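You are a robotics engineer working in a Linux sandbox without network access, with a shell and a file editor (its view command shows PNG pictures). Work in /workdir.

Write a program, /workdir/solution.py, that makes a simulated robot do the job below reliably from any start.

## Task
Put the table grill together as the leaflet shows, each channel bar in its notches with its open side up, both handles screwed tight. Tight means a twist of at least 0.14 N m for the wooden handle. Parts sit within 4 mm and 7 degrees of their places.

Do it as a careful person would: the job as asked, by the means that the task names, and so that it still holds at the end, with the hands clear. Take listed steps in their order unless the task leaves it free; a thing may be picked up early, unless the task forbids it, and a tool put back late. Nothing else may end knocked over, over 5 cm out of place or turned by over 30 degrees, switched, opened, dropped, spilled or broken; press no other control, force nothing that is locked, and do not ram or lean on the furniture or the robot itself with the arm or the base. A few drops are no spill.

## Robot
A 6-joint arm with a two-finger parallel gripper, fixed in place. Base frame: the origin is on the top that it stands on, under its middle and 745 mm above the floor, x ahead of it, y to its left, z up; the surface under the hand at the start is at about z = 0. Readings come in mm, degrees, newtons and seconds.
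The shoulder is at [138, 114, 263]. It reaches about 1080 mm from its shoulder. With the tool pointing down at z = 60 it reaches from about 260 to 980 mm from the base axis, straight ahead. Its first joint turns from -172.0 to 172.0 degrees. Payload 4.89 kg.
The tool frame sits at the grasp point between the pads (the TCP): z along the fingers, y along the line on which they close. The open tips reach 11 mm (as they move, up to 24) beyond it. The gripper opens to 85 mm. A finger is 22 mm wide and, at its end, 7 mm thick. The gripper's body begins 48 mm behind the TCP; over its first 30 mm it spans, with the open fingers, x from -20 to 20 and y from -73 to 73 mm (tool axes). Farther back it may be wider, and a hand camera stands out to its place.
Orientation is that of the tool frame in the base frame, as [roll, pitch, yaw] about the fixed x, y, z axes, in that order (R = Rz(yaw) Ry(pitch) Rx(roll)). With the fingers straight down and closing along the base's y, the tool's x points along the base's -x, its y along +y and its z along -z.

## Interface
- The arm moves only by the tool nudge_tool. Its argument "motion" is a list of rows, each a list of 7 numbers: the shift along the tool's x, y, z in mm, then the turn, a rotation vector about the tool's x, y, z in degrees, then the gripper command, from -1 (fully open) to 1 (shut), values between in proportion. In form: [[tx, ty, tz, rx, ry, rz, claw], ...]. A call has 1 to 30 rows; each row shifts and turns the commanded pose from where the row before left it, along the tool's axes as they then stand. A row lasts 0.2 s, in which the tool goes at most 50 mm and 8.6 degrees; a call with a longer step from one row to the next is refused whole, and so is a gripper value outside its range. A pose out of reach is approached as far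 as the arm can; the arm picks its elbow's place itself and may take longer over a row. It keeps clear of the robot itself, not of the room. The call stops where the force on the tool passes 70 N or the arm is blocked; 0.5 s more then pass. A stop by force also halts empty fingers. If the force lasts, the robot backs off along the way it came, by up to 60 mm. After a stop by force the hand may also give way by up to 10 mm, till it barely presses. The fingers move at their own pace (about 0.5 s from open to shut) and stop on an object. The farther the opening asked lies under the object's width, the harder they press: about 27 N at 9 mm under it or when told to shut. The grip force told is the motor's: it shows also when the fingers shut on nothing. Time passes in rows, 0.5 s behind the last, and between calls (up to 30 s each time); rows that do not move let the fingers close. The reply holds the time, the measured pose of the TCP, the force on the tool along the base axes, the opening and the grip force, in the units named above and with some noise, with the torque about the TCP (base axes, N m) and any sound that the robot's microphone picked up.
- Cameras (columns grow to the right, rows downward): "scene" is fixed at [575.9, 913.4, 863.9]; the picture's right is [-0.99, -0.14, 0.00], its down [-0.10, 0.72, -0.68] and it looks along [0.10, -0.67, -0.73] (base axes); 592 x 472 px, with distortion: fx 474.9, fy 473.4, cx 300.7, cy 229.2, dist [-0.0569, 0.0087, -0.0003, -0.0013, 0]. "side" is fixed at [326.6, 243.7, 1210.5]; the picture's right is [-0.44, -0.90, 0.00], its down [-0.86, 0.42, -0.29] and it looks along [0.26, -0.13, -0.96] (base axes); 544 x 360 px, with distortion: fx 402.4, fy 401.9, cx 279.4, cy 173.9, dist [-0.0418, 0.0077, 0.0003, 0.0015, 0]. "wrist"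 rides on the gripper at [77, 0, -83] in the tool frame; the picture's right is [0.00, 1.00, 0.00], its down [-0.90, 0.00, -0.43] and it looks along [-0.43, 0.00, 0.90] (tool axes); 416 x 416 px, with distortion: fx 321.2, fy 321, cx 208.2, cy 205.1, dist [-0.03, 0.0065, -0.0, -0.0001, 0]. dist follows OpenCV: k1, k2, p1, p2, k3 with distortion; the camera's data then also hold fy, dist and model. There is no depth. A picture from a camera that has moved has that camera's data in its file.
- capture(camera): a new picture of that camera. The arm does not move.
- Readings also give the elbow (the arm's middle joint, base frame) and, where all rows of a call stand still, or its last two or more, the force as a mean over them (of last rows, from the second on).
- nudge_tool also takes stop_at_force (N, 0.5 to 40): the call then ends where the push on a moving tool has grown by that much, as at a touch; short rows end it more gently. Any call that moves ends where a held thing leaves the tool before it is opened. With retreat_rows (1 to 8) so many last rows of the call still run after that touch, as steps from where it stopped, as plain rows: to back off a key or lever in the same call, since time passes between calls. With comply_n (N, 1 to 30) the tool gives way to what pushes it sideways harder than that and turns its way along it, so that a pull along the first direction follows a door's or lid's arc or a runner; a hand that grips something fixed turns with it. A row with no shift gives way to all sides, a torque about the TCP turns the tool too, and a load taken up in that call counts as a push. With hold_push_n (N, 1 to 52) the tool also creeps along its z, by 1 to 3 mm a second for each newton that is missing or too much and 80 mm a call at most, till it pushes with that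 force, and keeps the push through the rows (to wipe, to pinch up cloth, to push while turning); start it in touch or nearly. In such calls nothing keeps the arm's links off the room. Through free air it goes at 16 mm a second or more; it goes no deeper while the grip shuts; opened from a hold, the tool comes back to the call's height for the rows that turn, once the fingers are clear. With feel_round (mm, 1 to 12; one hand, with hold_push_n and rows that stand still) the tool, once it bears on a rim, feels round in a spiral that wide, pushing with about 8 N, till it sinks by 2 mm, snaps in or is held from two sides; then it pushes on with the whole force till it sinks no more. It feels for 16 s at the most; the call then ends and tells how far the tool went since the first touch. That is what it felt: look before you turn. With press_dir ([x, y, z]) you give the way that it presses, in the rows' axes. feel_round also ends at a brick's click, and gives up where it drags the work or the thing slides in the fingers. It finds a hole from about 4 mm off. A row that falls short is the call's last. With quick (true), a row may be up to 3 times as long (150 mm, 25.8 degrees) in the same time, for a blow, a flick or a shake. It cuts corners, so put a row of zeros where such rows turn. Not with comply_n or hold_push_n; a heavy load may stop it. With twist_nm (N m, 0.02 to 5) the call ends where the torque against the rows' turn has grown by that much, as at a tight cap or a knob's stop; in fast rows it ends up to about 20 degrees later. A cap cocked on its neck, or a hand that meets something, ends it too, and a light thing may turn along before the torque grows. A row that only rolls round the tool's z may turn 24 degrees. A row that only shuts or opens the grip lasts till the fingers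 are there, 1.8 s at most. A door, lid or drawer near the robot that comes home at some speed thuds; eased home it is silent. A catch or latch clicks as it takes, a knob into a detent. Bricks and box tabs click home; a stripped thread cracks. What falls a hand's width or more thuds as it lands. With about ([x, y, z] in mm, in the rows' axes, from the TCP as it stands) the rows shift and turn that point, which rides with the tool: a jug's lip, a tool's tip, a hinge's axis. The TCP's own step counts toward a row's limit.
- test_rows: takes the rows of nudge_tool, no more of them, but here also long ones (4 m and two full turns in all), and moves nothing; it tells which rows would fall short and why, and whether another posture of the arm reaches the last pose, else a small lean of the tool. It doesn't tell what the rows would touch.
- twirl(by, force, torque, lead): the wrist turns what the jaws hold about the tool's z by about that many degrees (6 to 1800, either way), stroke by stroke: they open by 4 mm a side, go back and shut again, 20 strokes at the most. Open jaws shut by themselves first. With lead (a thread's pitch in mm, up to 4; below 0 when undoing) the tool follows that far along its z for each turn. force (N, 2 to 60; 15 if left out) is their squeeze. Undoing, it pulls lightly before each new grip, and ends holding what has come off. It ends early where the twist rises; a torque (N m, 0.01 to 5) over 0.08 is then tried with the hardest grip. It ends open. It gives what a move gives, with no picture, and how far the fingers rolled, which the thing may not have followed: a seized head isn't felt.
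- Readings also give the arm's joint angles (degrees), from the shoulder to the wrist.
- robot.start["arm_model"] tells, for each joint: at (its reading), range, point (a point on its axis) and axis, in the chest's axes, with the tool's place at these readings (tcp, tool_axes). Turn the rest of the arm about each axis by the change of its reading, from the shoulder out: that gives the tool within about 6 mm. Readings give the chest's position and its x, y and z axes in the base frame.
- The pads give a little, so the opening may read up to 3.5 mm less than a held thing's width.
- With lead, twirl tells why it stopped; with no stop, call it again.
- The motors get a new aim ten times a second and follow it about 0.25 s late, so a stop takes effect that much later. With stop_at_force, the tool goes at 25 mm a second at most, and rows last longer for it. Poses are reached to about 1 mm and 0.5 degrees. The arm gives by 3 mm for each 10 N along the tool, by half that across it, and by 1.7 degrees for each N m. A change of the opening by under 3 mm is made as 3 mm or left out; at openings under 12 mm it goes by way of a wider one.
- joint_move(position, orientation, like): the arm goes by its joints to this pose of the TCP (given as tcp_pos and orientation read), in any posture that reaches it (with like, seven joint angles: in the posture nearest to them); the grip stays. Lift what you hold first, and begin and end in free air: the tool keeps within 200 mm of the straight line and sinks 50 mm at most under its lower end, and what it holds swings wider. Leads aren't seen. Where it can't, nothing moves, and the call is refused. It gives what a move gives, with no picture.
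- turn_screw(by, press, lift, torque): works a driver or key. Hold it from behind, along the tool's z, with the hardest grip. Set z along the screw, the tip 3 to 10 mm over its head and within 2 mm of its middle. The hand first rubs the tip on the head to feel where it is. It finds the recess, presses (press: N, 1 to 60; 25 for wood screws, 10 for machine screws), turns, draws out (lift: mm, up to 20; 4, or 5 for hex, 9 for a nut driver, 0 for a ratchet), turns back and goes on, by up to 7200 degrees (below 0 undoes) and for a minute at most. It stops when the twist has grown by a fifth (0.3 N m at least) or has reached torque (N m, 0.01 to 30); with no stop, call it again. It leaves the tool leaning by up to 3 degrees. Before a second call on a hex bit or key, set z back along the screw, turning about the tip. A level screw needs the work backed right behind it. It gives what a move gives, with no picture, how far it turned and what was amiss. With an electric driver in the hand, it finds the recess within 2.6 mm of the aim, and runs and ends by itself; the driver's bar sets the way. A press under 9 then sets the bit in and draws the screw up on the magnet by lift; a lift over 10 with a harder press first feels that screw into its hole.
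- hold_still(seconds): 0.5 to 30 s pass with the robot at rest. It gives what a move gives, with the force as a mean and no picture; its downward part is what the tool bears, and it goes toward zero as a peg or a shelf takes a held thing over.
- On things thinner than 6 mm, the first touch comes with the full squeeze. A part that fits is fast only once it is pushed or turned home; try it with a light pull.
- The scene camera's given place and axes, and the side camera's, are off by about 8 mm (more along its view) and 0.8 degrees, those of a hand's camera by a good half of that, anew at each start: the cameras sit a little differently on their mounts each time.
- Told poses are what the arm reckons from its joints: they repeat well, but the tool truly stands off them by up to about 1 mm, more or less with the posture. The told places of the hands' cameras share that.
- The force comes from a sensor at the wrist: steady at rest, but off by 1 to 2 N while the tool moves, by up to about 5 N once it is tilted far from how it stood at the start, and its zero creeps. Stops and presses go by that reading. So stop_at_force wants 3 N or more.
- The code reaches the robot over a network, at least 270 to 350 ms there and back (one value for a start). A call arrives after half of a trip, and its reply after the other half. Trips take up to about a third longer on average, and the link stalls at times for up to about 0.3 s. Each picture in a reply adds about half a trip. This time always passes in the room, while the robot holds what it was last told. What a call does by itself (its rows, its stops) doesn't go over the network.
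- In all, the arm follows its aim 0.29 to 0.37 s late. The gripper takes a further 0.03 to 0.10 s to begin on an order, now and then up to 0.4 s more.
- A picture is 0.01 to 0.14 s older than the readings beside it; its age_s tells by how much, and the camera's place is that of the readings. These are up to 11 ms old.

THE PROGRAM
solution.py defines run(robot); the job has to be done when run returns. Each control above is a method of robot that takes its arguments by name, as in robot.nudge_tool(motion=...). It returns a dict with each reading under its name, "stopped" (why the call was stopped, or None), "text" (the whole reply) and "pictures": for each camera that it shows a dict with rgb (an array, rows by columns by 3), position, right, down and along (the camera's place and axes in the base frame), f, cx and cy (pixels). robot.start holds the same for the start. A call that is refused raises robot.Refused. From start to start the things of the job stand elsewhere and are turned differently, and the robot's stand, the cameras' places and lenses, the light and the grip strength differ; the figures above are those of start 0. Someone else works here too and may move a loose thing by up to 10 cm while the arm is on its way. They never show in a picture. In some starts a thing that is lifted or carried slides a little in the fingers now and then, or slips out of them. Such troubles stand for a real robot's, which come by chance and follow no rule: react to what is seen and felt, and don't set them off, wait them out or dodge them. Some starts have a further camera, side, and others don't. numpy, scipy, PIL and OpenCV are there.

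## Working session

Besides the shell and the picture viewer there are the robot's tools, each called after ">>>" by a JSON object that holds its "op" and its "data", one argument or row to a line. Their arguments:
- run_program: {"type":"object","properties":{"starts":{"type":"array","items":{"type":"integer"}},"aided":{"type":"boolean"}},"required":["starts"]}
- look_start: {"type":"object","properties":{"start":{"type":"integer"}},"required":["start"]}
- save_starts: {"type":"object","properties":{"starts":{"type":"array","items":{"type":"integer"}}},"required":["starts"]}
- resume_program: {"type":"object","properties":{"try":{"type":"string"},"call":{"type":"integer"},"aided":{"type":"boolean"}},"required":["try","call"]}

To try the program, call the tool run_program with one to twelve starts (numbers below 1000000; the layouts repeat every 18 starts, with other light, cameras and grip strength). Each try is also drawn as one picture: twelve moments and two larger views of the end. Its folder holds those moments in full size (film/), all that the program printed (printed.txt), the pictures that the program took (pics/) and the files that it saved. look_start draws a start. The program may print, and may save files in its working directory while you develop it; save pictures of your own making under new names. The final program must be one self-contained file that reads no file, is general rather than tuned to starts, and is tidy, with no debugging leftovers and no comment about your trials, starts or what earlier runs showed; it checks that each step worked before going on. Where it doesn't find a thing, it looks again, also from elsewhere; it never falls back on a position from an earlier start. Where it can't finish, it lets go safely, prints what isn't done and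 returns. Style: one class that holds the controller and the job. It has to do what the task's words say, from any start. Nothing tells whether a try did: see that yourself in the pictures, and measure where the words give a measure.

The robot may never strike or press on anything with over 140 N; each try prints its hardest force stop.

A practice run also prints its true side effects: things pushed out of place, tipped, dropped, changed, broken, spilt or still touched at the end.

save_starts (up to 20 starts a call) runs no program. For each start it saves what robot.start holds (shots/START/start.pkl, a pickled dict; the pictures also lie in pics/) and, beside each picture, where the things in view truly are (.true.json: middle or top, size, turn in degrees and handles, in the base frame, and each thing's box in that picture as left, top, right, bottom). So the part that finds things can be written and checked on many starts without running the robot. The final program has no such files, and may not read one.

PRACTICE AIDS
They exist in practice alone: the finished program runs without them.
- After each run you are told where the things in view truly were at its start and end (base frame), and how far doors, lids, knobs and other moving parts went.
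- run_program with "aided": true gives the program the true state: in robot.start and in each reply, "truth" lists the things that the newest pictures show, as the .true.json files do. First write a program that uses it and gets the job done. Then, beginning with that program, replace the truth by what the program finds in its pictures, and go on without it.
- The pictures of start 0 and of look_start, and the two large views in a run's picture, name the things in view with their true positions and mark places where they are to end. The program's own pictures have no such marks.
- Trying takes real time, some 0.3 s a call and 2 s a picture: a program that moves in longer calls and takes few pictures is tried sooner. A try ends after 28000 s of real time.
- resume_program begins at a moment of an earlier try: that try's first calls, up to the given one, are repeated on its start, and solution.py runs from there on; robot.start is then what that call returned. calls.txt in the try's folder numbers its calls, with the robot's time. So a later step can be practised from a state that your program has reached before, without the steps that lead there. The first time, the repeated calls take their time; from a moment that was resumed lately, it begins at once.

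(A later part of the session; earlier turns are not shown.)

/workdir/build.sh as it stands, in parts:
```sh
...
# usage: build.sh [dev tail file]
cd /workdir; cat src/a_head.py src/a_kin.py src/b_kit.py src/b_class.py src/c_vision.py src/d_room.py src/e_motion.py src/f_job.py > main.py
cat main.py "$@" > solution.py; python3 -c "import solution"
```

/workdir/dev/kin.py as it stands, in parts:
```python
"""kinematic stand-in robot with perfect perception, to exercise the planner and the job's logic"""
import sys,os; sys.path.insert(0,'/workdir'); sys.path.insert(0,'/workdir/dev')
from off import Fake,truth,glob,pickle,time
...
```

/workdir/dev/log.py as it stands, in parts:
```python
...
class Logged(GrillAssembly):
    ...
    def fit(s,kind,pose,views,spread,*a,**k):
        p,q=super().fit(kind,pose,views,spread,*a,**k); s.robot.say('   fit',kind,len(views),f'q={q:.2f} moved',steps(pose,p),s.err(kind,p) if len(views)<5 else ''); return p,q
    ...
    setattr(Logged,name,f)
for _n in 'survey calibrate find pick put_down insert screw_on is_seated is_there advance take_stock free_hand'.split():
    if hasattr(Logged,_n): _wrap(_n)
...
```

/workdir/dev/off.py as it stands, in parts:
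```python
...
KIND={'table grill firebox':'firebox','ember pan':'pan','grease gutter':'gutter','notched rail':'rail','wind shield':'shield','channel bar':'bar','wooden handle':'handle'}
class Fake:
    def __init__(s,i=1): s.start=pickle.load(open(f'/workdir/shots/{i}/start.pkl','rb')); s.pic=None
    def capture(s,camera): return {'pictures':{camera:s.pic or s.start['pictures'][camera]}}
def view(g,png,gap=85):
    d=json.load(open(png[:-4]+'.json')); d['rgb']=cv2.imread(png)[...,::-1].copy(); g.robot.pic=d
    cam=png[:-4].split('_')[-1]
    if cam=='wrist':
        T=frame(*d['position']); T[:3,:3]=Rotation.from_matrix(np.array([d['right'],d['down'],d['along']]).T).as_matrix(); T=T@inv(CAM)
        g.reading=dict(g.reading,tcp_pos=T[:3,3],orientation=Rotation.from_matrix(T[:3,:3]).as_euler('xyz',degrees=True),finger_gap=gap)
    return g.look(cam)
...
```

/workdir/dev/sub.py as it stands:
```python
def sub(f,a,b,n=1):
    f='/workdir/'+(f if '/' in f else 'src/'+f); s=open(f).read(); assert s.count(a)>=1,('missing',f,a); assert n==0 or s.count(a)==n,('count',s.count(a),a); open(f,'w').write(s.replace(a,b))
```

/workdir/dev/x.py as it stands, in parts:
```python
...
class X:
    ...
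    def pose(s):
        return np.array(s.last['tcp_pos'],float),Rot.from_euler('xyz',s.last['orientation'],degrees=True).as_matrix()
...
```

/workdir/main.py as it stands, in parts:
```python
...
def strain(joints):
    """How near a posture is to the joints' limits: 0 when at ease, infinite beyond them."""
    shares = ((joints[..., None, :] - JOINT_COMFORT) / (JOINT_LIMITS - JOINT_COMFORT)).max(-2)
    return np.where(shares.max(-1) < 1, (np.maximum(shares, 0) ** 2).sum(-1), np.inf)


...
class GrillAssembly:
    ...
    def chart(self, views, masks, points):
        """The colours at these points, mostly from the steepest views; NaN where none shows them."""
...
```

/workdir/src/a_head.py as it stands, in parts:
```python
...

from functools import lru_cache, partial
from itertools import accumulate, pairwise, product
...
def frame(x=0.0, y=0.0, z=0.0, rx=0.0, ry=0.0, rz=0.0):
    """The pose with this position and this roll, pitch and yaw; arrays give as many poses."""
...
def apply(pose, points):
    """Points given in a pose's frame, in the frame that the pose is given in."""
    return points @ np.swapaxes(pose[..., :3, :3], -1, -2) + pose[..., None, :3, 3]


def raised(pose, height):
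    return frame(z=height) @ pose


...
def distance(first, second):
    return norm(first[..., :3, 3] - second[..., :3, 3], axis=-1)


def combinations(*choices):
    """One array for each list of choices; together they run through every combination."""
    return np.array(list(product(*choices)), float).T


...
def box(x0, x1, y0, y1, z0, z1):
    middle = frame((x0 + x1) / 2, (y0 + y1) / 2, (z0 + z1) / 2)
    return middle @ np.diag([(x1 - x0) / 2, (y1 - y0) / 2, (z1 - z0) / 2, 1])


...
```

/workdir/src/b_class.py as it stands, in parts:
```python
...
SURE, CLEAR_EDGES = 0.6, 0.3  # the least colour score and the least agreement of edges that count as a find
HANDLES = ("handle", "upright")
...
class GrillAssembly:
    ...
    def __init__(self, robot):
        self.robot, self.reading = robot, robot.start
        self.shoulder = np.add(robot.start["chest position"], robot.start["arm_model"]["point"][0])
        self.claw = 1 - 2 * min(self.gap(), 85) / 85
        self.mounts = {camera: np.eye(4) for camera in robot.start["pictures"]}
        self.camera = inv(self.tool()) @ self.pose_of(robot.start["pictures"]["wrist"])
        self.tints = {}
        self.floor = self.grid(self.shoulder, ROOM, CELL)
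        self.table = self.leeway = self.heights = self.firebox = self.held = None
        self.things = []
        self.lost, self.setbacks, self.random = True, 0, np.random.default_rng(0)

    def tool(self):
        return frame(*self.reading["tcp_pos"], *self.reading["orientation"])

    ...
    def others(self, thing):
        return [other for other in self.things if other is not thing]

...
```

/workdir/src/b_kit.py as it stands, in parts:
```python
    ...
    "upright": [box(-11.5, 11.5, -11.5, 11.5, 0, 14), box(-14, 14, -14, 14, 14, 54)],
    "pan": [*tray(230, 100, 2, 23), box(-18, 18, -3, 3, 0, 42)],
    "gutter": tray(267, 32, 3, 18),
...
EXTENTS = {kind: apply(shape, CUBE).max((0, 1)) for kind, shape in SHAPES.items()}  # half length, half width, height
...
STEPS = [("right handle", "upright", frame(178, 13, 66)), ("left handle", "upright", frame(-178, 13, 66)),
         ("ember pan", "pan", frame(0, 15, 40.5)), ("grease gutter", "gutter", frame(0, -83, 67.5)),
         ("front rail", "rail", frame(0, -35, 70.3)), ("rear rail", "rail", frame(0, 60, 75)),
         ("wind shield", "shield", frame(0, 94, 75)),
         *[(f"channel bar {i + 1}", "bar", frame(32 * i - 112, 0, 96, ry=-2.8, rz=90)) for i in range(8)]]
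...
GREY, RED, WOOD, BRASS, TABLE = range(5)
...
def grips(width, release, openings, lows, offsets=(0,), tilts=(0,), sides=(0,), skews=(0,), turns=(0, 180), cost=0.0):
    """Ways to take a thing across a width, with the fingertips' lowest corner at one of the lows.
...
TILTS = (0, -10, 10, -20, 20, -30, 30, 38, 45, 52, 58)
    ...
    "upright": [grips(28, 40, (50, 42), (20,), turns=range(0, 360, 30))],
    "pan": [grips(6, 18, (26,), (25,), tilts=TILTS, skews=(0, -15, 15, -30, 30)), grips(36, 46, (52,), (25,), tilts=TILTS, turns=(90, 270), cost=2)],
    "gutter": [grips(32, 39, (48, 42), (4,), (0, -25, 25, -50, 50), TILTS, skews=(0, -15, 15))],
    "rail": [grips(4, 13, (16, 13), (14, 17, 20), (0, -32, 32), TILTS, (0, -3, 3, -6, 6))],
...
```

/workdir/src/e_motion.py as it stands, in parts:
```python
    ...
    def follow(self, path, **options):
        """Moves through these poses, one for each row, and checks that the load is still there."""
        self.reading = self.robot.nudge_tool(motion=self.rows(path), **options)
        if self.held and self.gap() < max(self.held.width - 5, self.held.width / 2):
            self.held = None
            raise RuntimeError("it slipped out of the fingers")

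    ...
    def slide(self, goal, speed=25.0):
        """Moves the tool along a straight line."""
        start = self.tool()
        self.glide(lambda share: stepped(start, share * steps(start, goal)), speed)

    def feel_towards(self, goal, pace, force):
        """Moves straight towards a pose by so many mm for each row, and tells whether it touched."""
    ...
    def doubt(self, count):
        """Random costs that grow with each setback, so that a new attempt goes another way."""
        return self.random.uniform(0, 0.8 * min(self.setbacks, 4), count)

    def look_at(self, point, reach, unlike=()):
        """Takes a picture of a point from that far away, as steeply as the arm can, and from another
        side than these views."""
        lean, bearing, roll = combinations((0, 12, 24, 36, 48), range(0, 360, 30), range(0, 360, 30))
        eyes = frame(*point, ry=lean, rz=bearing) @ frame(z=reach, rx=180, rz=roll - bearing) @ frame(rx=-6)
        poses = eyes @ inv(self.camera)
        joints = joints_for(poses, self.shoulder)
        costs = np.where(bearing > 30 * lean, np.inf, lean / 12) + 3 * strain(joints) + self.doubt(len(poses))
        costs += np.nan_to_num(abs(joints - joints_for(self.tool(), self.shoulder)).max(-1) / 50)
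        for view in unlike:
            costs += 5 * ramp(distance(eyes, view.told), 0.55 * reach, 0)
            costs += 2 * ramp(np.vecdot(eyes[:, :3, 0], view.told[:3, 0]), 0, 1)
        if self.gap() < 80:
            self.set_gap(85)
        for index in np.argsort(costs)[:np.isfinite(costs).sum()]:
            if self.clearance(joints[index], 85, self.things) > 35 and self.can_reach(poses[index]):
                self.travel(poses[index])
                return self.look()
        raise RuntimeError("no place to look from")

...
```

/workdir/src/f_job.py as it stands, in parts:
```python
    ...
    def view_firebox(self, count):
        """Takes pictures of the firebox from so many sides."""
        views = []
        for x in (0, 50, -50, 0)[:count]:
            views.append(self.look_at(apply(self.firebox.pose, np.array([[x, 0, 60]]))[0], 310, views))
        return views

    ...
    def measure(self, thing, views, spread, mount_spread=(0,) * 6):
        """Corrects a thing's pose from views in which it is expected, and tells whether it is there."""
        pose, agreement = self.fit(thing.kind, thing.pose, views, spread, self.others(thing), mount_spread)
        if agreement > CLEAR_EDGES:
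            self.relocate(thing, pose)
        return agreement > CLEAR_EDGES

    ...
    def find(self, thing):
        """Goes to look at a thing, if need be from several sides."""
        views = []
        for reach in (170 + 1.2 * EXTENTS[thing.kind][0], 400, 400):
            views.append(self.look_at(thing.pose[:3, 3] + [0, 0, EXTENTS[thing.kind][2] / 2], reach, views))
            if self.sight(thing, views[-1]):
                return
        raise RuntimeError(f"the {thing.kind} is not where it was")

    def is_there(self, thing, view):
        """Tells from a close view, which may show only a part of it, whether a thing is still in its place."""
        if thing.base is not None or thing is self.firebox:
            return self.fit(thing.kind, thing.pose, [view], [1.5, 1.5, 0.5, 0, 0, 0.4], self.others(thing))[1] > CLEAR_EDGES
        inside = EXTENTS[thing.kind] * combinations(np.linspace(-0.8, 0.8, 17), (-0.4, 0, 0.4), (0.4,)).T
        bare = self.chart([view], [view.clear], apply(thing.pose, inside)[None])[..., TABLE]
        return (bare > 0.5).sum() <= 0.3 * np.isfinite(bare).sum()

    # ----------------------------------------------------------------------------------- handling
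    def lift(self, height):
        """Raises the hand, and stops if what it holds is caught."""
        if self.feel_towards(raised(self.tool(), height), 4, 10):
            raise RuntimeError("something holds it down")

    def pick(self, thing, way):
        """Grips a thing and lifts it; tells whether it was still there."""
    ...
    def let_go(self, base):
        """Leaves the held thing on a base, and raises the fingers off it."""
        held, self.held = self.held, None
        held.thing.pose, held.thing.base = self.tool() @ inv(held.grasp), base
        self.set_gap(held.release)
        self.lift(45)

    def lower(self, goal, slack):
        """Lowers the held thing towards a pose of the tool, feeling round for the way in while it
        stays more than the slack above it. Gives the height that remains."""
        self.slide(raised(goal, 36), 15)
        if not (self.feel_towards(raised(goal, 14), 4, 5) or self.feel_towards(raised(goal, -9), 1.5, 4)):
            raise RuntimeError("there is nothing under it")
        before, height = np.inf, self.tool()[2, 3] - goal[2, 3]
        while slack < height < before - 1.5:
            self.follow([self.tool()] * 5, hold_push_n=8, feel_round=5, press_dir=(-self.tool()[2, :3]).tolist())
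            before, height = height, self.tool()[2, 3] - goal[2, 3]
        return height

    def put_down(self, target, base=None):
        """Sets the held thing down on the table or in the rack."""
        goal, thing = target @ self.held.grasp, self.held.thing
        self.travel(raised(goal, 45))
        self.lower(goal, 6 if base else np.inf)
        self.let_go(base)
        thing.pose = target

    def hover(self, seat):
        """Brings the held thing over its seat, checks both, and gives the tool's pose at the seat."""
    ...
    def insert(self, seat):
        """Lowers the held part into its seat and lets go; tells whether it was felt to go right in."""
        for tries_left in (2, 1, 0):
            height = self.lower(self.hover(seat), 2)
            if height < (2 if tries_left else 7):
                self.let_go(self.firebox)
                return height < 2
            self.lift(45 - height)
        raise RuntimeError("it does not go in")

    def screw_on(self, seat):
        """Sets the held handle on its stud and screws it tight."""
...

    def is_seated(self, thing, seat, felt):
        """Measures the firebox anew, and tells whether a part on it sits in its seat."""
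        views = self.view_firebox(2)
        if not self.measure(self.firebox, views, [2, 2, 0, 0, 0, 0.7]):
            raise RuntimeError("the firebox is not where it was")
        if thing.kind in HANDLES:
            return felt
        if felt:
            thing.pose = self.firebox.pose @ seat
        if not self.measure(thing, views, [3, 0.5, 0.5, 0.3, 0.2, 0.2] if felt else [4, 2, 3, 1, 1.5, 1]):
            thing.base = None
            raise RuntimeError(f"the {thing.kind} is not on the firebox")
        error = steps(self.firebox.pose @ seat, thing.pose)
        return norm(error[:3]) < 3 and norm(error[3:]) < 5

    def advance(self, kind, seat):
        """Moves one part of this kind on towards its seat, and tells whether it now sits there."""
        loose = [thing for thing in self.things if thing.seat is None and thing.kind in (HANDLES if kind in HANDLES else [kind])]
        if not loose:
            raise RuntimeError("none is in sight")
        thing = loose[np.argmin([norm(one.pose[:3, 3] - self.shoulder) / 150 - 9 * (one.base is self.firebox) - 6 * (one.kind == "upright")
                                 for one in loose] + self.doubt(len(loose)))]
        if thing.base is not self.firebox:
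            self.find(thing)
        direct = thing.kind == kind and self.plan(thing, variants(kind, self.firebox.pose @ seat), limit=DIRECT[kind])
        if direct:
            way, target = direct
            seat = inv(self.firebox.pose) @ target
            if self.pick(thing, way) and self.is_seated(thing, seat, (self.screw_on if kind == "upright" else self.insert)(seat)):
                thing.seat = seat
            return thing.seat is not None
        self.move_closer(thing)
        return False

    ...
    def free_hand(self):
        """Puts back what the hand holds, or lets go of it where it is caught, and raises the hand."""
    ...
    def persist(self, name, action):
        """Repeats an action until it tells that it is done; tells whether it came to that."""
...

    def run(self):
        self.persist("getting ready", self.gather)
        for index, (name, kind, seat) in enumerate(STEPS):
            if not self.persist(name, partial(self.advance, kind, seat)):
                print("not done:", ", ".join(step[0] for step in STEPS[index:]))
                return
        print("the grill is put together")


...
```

View /workdir/v/m.png

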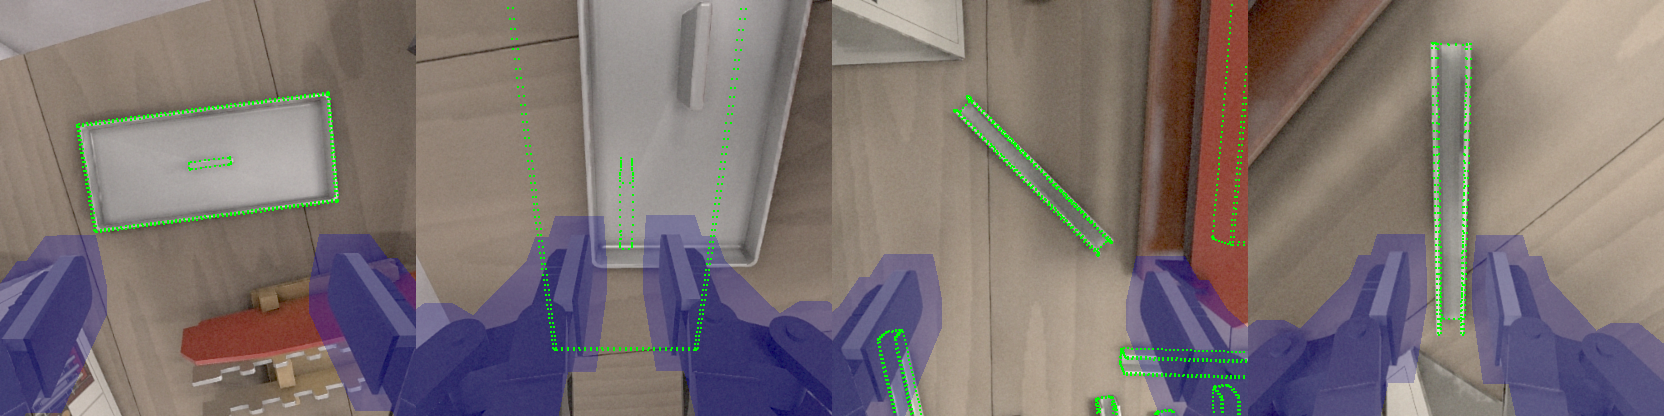

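```bash
cd /workdir; cp -r src dev/src_017; cat > /tmp/e1.py <<'E'
import sys; sys.path.insert(0,'/workdir/dev')
from sub import sub
sub('b_kit.py','box(-18, 18, -3, 3, 0, 42)','box(-20, 20, -3, 3, 0, 42)')
sub('b_kit.py','''skews=(0, -15, 15, -30, 30)), grips(36, 46, (52,), (25,), tilts=TILTS, turns=(90, 270), cost=2)],''',
'''skews=(0, -15, 15, -30, 30)),
            grips(40, 50, (56,), (25,), tilts=TILTS, turns=(90, 270), cost=2)],''')
# look_at with a preferred side
sub('e_motion.py','''    def look_at(self, point, reach, unlike=()):
        """Takes a picture of a point from that far away, as steeply as the arm can, and from another
        side than these views."""''','''    def look_at(self, point, reach, unlike=(), side=(0, 0, 1)):
        """Takes a picture of a point from that far away, as nearly from the given side as the arm can,
        and from elsewhere than these views."""''')
sub('e_motion.py','''        costs = np.where(bearing > 30 * lean, np.inf, lean / 12) + 3 * strain(joints) + self.doubt(len(poses))
''','''        aside = np.degrees(np.arccos(np.minimum(1, (eyes[:, :3, 3] - point) @ side / reach)))
        costs = np.where(bearing > 30 * lean, np.inf, aside / 12) + 3 * strain(joints) + self.doubt(len(poses))
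''')
sub('f_job.py','''        """Goes to look at a thing, if need be from several sides."""
        views = []
        for reach in (170 + 1.2 * EXTENTS[thing.kind][0], 400, 400):
            views.append(self.look_at(thing.pose[:3, 3] + [0, 0, EXTENTS[thing.kind][2] / 2], reach, views))
''','''        """Goes to look at a thing, if need be from several sides; what stands on edge is seen aslant."""
        views, side = [], (thing.base.pose @ frame(rx=30) if thing.base else thing.pose)[:3, 2]
        for reach in (170 + 1.2 * EXTENTS[thing.kind][0], 400, 400):
            views.append(self.look_at(thing.pose[:3, 3] + [0, 0, EXTENTS[thing.kind][2] / 2], reach, views, side))
''')
sub('f_job.py','''        if thing.base is not None or thing is self.firebox:
            return self.fit(thing.kind, thing.pose, [view], [1.5, 1.5, 0.5, 0, 0, 0.4], self.others(thing))[1] > CLEAR_EDGES
        inside = EXTENTS[thing.kind] * combinations(np.linspace(-0.8, 0.8, 17), (-0.4, 0, 0.4), (0.4,)).T
        bare = self.chart([view], [view.clear], apply(thing.pose, inside)[None])[..., TABLE]
        return (bare > 0.5).sum() <= 0.3 * np.isfinite(bare).sum()
''','''        if thing.base is None and thing is not self.firebox:
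            inside = EXTENTS[thing.kind] * combinations(np.linspace(-0.9, 0.9, 19), (-0.5, 0, 0.5), (0.4,)).T
            bare = self.chart([view], [view.clear], apply(thing.pose, inside)[None])[..., TABLE]
            if (bare > 0.5).sum() > 0.3 * np.isfinite(bare).sum():
                return False
        return thing.kind in HANDLES or self.fit(
            thing.kind, thing.pose, [view], [1.5, 1.5, 0.5, 0, 0, 0.4], self.others(thing))[1] > CLEAR_EDGES
''')
sub('f_job.py','''        """Lowers the held thing towards a pose of the tool, feeling round for the way in while it
        stays more than the slack above it. Gives the height that remains."""
        self.slide(raised(goal, 36), 15)
        if not (self.feel_towards(raised(goal, 14), 4, 5) or self.feel_towards(raised(goal, -9), 1.5, 4)):
            raise RuntimeError("there is nothing under it")
        before, height = np.inf, self.tool()[2, 3] - goal[2, 3]
        while slack < height < before - 1.5:
            self.follow([self.tool()] * 5, hold_push_n=8, feel_round=5, press_dir=(-self.tool()[2, :3]).tolist())
            before, height = height, self.tool()[2, 3] - goal[2, 3]
        return height
''','''        """Lowers the held thing towards a pose of the tool. While it stays more than the slack above
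        it, the hand pushes again and then feels round for the way in. Gives the height that remains."""
        def height():
            return self.tool()[2, 3] - goal[2, 3]

        self.slide(raised(goal, 36), 15)
        if not (self.feel_towards(raised(goal, 14), 4, 5) or self.feel_towards(raised(goal, -9), 1.5, 4)):
            raise RuntimeError("there is nothing under it")
        if height() > slack:
            self.feel_towards(raised(goal, -9), 1, 7)
        before = np.inf
        # Feeling round with a bar would rock the rails and shake the other bars out of place.
        while slack < height() < before - 1.5 and self.held.thing.kind != "bar":
            before = height()
            self.follow([self.tool()] * 5, hold_push_n=8, feel_round=5, press_dir=(-self.tool()[2, :3]).tolist())
        return height()
''')
sub('f_job.py','''        for tries_left in (2, 1, 0):
            height = self.lower(self.hover(seat), 2)
            if height < (2 if tries_left else 7):
''','''        for aside, enough in ((0, 6 if self.held.thing.kind == "bar" else 2), (2, 4), (-2, 7), (0, 9)):
            height = self.lower(self.hover(seat @ frame(y=aside)), 2)
            if height < enough:
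''')
sub('f_job.py','''        return norm(error[:3]) < 3 and norm(error[3:]) < 5
''','''        return abs(error[0]) < 2.8 and (felt or (norm(error[1:3]) < 3.5 and norm(error[3:]) < 5))
''')
sub('f_job.py','''    def run(self):
        self.persist("getting ready", self.gather)
        for index, (name, kind, seat) in enumerate(STEPS):
            if not self.persist(name, partial(self.advance, kind, seat)):
                print("not done:", ", ".join(step[0] for step in STEPS[index:]))
                return
        print("the grill is put together")
''','''    def review(self):
        """Looks the grill over, and notes the bars that have crept along their notches."""
        views = self.check_firebox()
        for thing in self.things:
            if thing.kind == "bar" and thing.seat is not None and not self.is_seated(thing, thing.seat, True, views):
                thing.seat = None
        return True

    def steps_left(self):
        taken = [thing.seat for thing in self.things if thing.seat is not None]
        return [step for step in STEPS if not any(distance(step[2], seat) < 1 for seat in taken)]

    def run(self):
        self.persist("getting ready", self.gather)
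        for _ in range(3):
            if not all(self.persist(name, partial(self.advance, kind, seat)) for name, kind, seat in self.steps_left()):
                break
            if self.persist("the last look", self.review) and not self.steps_left():
                print("the grill is put together")
                return
        self.persist("letting go", self.free_hand)
        print("not done:", ", ".join(step[0] for step in self.steps_left()) or "the last look")
''')
sub('f_job.py','''    def is_seated(self, thing, seat, felt):
        """Measures the firebox anew, and tells whether a part on it sits in its seat."""
        views = self.view_firebox(2)
        if not self.measure(self.firebox, views, [2, 2, 0, 0, 0, 0.7]):
            raise RuntimeError("the firebox is not where it was")
        if thing.kind in HANDLES:
''','''    def check_firebox(self):
        """Measures the firebox anew, and gives the views of it."""
        views = self.view_firebox(2)
        if not self.measure(self.firebox, views, [2, 2, 0, 0, 0, 0.7]):
            raise RuntimeError("the firebox is not where it was")
        return views

    def is_seated(self, thing, seat, felt, views):
        """Tells whether a part sits in its seat. One that was felt to go home can be off only lengthwise."""
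        if thing.kind in HANDLES:
''')
sub('f_job.py','''            if self.pick(thing, way) and self.is_seated(thing, seat, (self.screw_on if kind == "upright" else self.insert)(seat)):
                thing.seat = seat
''','''            if self.pick(thing, way):
                felt = self.screw_on(seat) if kind == "upright" else self.insert(seat)
                thing.seat = seat if self.is_seated(thing, seat, felt, self.check_firebox()) else None
''')
sub('dev/log.py',"take_stock free_hand'.split()","take_stock free_hand review'.split()")
E
python3 /tmp/e1.py; grep -n "def free_hand" -A14 src/f_job.py; grep -n "def persist" -A18 src/f_job.py
```

```text
263:    def free_hand(self):
264-        """Puts back what the hand holds, or lets go of it where it is caught, and raises the hand."""
265-        if self.held and self.held.thing.base is None:
266-            self.lift(30)
267-            self.put_down(*self.held.thing.home)
268-        elif self.held:
269-            self.feel_towards(self.held.thing.pose @ self.held.grasp, 1.5, 15)
270-            self.let_go(self.held.thing.base)
271-        elif self.tool()[2, 3] < 200:
272-            self.set_gap(min(85, self.gap() + 8))
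273-            self.lift(45)
274-
275-    def take_stock(self):
276-        """Gets to know the table, the kit and the hand camera, at the start and after a setback."""
277-        if self.firebox is None:
290:    def persist(self, name, action):
291-        """Repeats an action until it tells that it is done; tells whether it came to that."""
292-        self.setbacks = 0
293-        for _ in range(ATTEMPTS):
294-            try:
295-                if self.lost:
296-                    self.free_hand()
297-                    self.take_stock()
298-                    self.lost = False
299-                if action():
300-                    return True
301-            except (RuntimeError, self.robot.Refused) as problem:
302-                print(f"{name}: {problem}")
303-                self.setbacks, self.lost = self.setbacks + 1, True
304-        return False
305-
306-    def review(self):
307-        """Looks the grill over, and notes the bars that have crept along their notches."""
308-        views = self.check_firebox()
```

```bash
cd /workdir; cat > /tmp/e2.py <<'E'
import sys; sys.path.insert(0,'/workdir/dev')
from sub import sub
sub('f_job.py','''        """Puts back what the hand holds, or lets go of it where it is caught, and raises the hand."""
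        if self.held and self.held.thing.base is None:
            self.lift(30)
            self.put_down(*self.held.thing.home)
        elif self.held:
            self.feel_towards(self.held.thing.pose @ self.held.grasp, 1.5, 15)
            self.let_go(self.held.thing.base)
''','''        """Puts back what the hand holds, or else sets it down where it is, and raises the hand."""
        if self.held and self.held.thing.base is None:
            with suppress(*self.failures):
                self.lift(30)
                self.put_down(*self.held.thing.home)
        if self.held:
            self.feel_towards(raised(self.tool(), -self.tool()[2, 3]), 3, 12)
            self.let_go(self.held.thing.base)
''')
sub('f_job.py','except (RuntimeError, self.robot.Refused) as problem:','except self.failures as problem:')
sub('f_job.py','''        self.persist("letting go", self.free_hand)
''','''        with suppress(*self.failures):
            self.free_hand()
''')
sub('b_class.py','''        self.robot, self.reading = robot, robot.start
''','''        self.robot, self.reading, self.failures = robot, robot.start, (RuntimeError, robot.Refused)
''')
sub('a_head.py','from functools import','from contextlib import suppress\nfrom functools import')
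sub('dev/off.py','class Fake:\n','class Fake:\n    Refused=KeyError\n')
E
python3 /tmp/e2.py; ./build.sh dev/log.py; cat dev/kin.py | head -70
```

```text
"""kinematic stand-in robot with perfect perception, to exercise the planner and the job's logic"""
import sys,os; sys.path.insert(0,'/workdir'); sys.path.insert(0,'/workdir/dev')
from off import Fake,truth,glob,pickle,time
import solution as S
from solution import *
class Kin:
    class Refused(Exception): pass
    def __init__(s,i):
        s.start=Fake(i).start; s.T=frame(*s.start['tcp_pos'],*s.start['orientation']); s.g=85.; s.t=0; s.width=0
    def reply(s,stopped=None):
        return dict(stopped=stopped,text='',t=s.t,tcp_pos=s.T[:3,3].round(1).tolist(),orientation=Rotation.from_matrix(s.T[:3,:3]).as_euler('xyz',degrees=True).tolist(),finger_gap=s.g,finger_force=0,contact_force=[0,0,0],moment=[0,0,0])
    def nudge_tool(s,motion,**k):
        assert 1<=len(motion)<=30,len(motion)
        for r in motion:
            assert norm(r[:3])<=50 and norm(r[3:6])<=8.6,r
            s.T=stepped(s.T,np.array(r[:6])); s.g=max((1-r[6])*42.5,s.width if r[6]==1 else 0); s.t+=0.2
        s.t+=0.85
        return s.reply()
    def test_rows(s,motion):
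        T=s.T; s.t+=.35
        for r in motion: T=stepped(T,np.array(r[:6]))
        q=joints_for(T,np.array([60,0,263.]))
        return dict(text='would fall short' if q[0]<(-106 if q[1]<5 else -108.5) else 'ok',stopped=None)
    def capture(s,camera): s.t+=.6; return dict(pictures={camera:s.start['pictures'][camera]},text='',stopped=None)
    def twirl(s,**k): s.t+=75; return s.reply('twist')
class Blind(S.Logged):
    def fit(s,kind,pose,*a,**k): return pose,0.6
    def sight(s,*a): return True
    def is_there(s,*a): return True
    def look(s,camera='wrist'):
        s.robot.capture(camera=camera); return SimpleNamespace(told=s.tool()@s.camera,camera=camera)
    def pick(s,thing,way): s.robot.r.width=way.width; return super().pick(thing,way)
    def feel_towards(s,goal,pace,force):
        if pace<2: goal=raised(goal,9)
        return GrillAssembly.feel_towards(s,goal,pace,force) or pace<2
    def survey(s,v): pass
    def take_stock(s):
        if s.firebox: return
        v=GrillAssembly.look(s,'scene'); s.learn_tint([v]); s.measure_table(s.bare_table([v])); s.heights=np.full(s.leeway.shape,TALLEST)
        s.robot.say('views',len(s.sweep()))
        TT=truth(s.i)
        for t in TT: s.add(t.kind,t.pose)
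        s.firebox=[t for t in s.things if t.kind=='firebox'][0]; rack=[t for t in s.things if t.kind=='rack'][0]
        for t in s.things:
            if t.kind in('rail','shield'): t.base=rack
            elif s.shake and t.kind not in('firebox','rack') and s.shake.random()<0.25:
                for k in range(30):
                    P=frame(*s.shake.uniform(-70,70,2))@t.pose@frame(rz=s.shake.uniform(-20,20))
                    if distance_to(s.solid(s.others(t)),apply(P,EDGES[t.kind][0][::5])).min()>25 and norm(P[:2,3]-[60,0])<max(1000,norm(t.pose[:2,3]-[60,0])): t.pose=P; break
        f=sorted(glob.glob(f'/workdir/dev/rooms/{s.i}.pkl'))
        if f: s.table,s.heights=pickle.load(open(f[0],'rb')); s.heights[s.heights>1000]=0
        else: s.heights=np.where(norm(s.floor,axis=-1)<200,135,0)
        s.calibrate()
def one(i):
    import io,contextlib,traceback
    os.makedirs(f'/workdir/v/kin/{i}',exist_ok=True); os.chdir(f'/workdir/v/kin/{i}')
    t0=time.time(); g=Blind(S._Robot(Kin(i%18))); g.i=i%18; g.shake=np.random.default_rng(i) if i>=18 else None; out=io.StringIO()
    with contextlib.redirect_stdout(out):
        try: g.run()
        except Exception: print(traceback.format_exc()[-300:])
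    L=out.getvalue().strip().split('\n'); msg='' if L==['the grill is put together'] else ' | '.join(dict.fromkeys(x[:60] for x in L))
    return f"{i} sim {g.robot.t:.0f} calls {g.robot.n} cpu {time.time()-t0:.0f} downs {open('log.txt').read().count('PUT_DOWN')} {msg}"
if __name__=='__main__':
    from multiprocessing import Pool
    ids=[j for a in sys.argv[1:] for j in (range(int(a.split('-')[0]),int(a.split('-')[1])+1) if '-' in a else [int(a)])]
    with Pool(2) as p:
        for r in p.imap(one,ids): print(r,flush=True)
```

```bash
cd /workdir; OMP_NUM_THREADS=1 python3 dev/kin.py 0-17 2>&1 | tail -20
```

```text
0 sim 1142 calls 555 cpu 44 downs 4 
1 sim 1101 calls 533 cpu 11 downs 3 
2 sim 1073 calls 521 cpu 8 downs 2 
3 sim 1063 calls 516 cpu 7 downs 2 
4 sim 1089 calls 540 cpu 6 downs 3 
5 sim 1050 calls 511 cpu 6 downs 2 
6 sim 1047 calls 512 cpu 6 downs 2 
7 sim 1086 calls 532 cpu 15 downs 3 
8 sim 1068 calls 523 cpu 8 downs 2 
9 sim 1096 calls 523 cpu 6 downs 2 
10 sim 1154 calls 564 cpu 36 downs 4 
11 sim 1099 calls 536 cpu 6 downs 3 
12 sim 1101 calls 532 cpu 6 downs 3 
13 sim 1057 calls 517 cpu 6 downs 2 
14 sim 1098 calls 536 cpu 6 downs 3 
15 sim 1125 calls 548 cpu 7 downs 3 
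16 sim 1086 calls 523 cpu 9 downs 2 
17 sim 1100 calls 537 cpu 16 downs 3 
```

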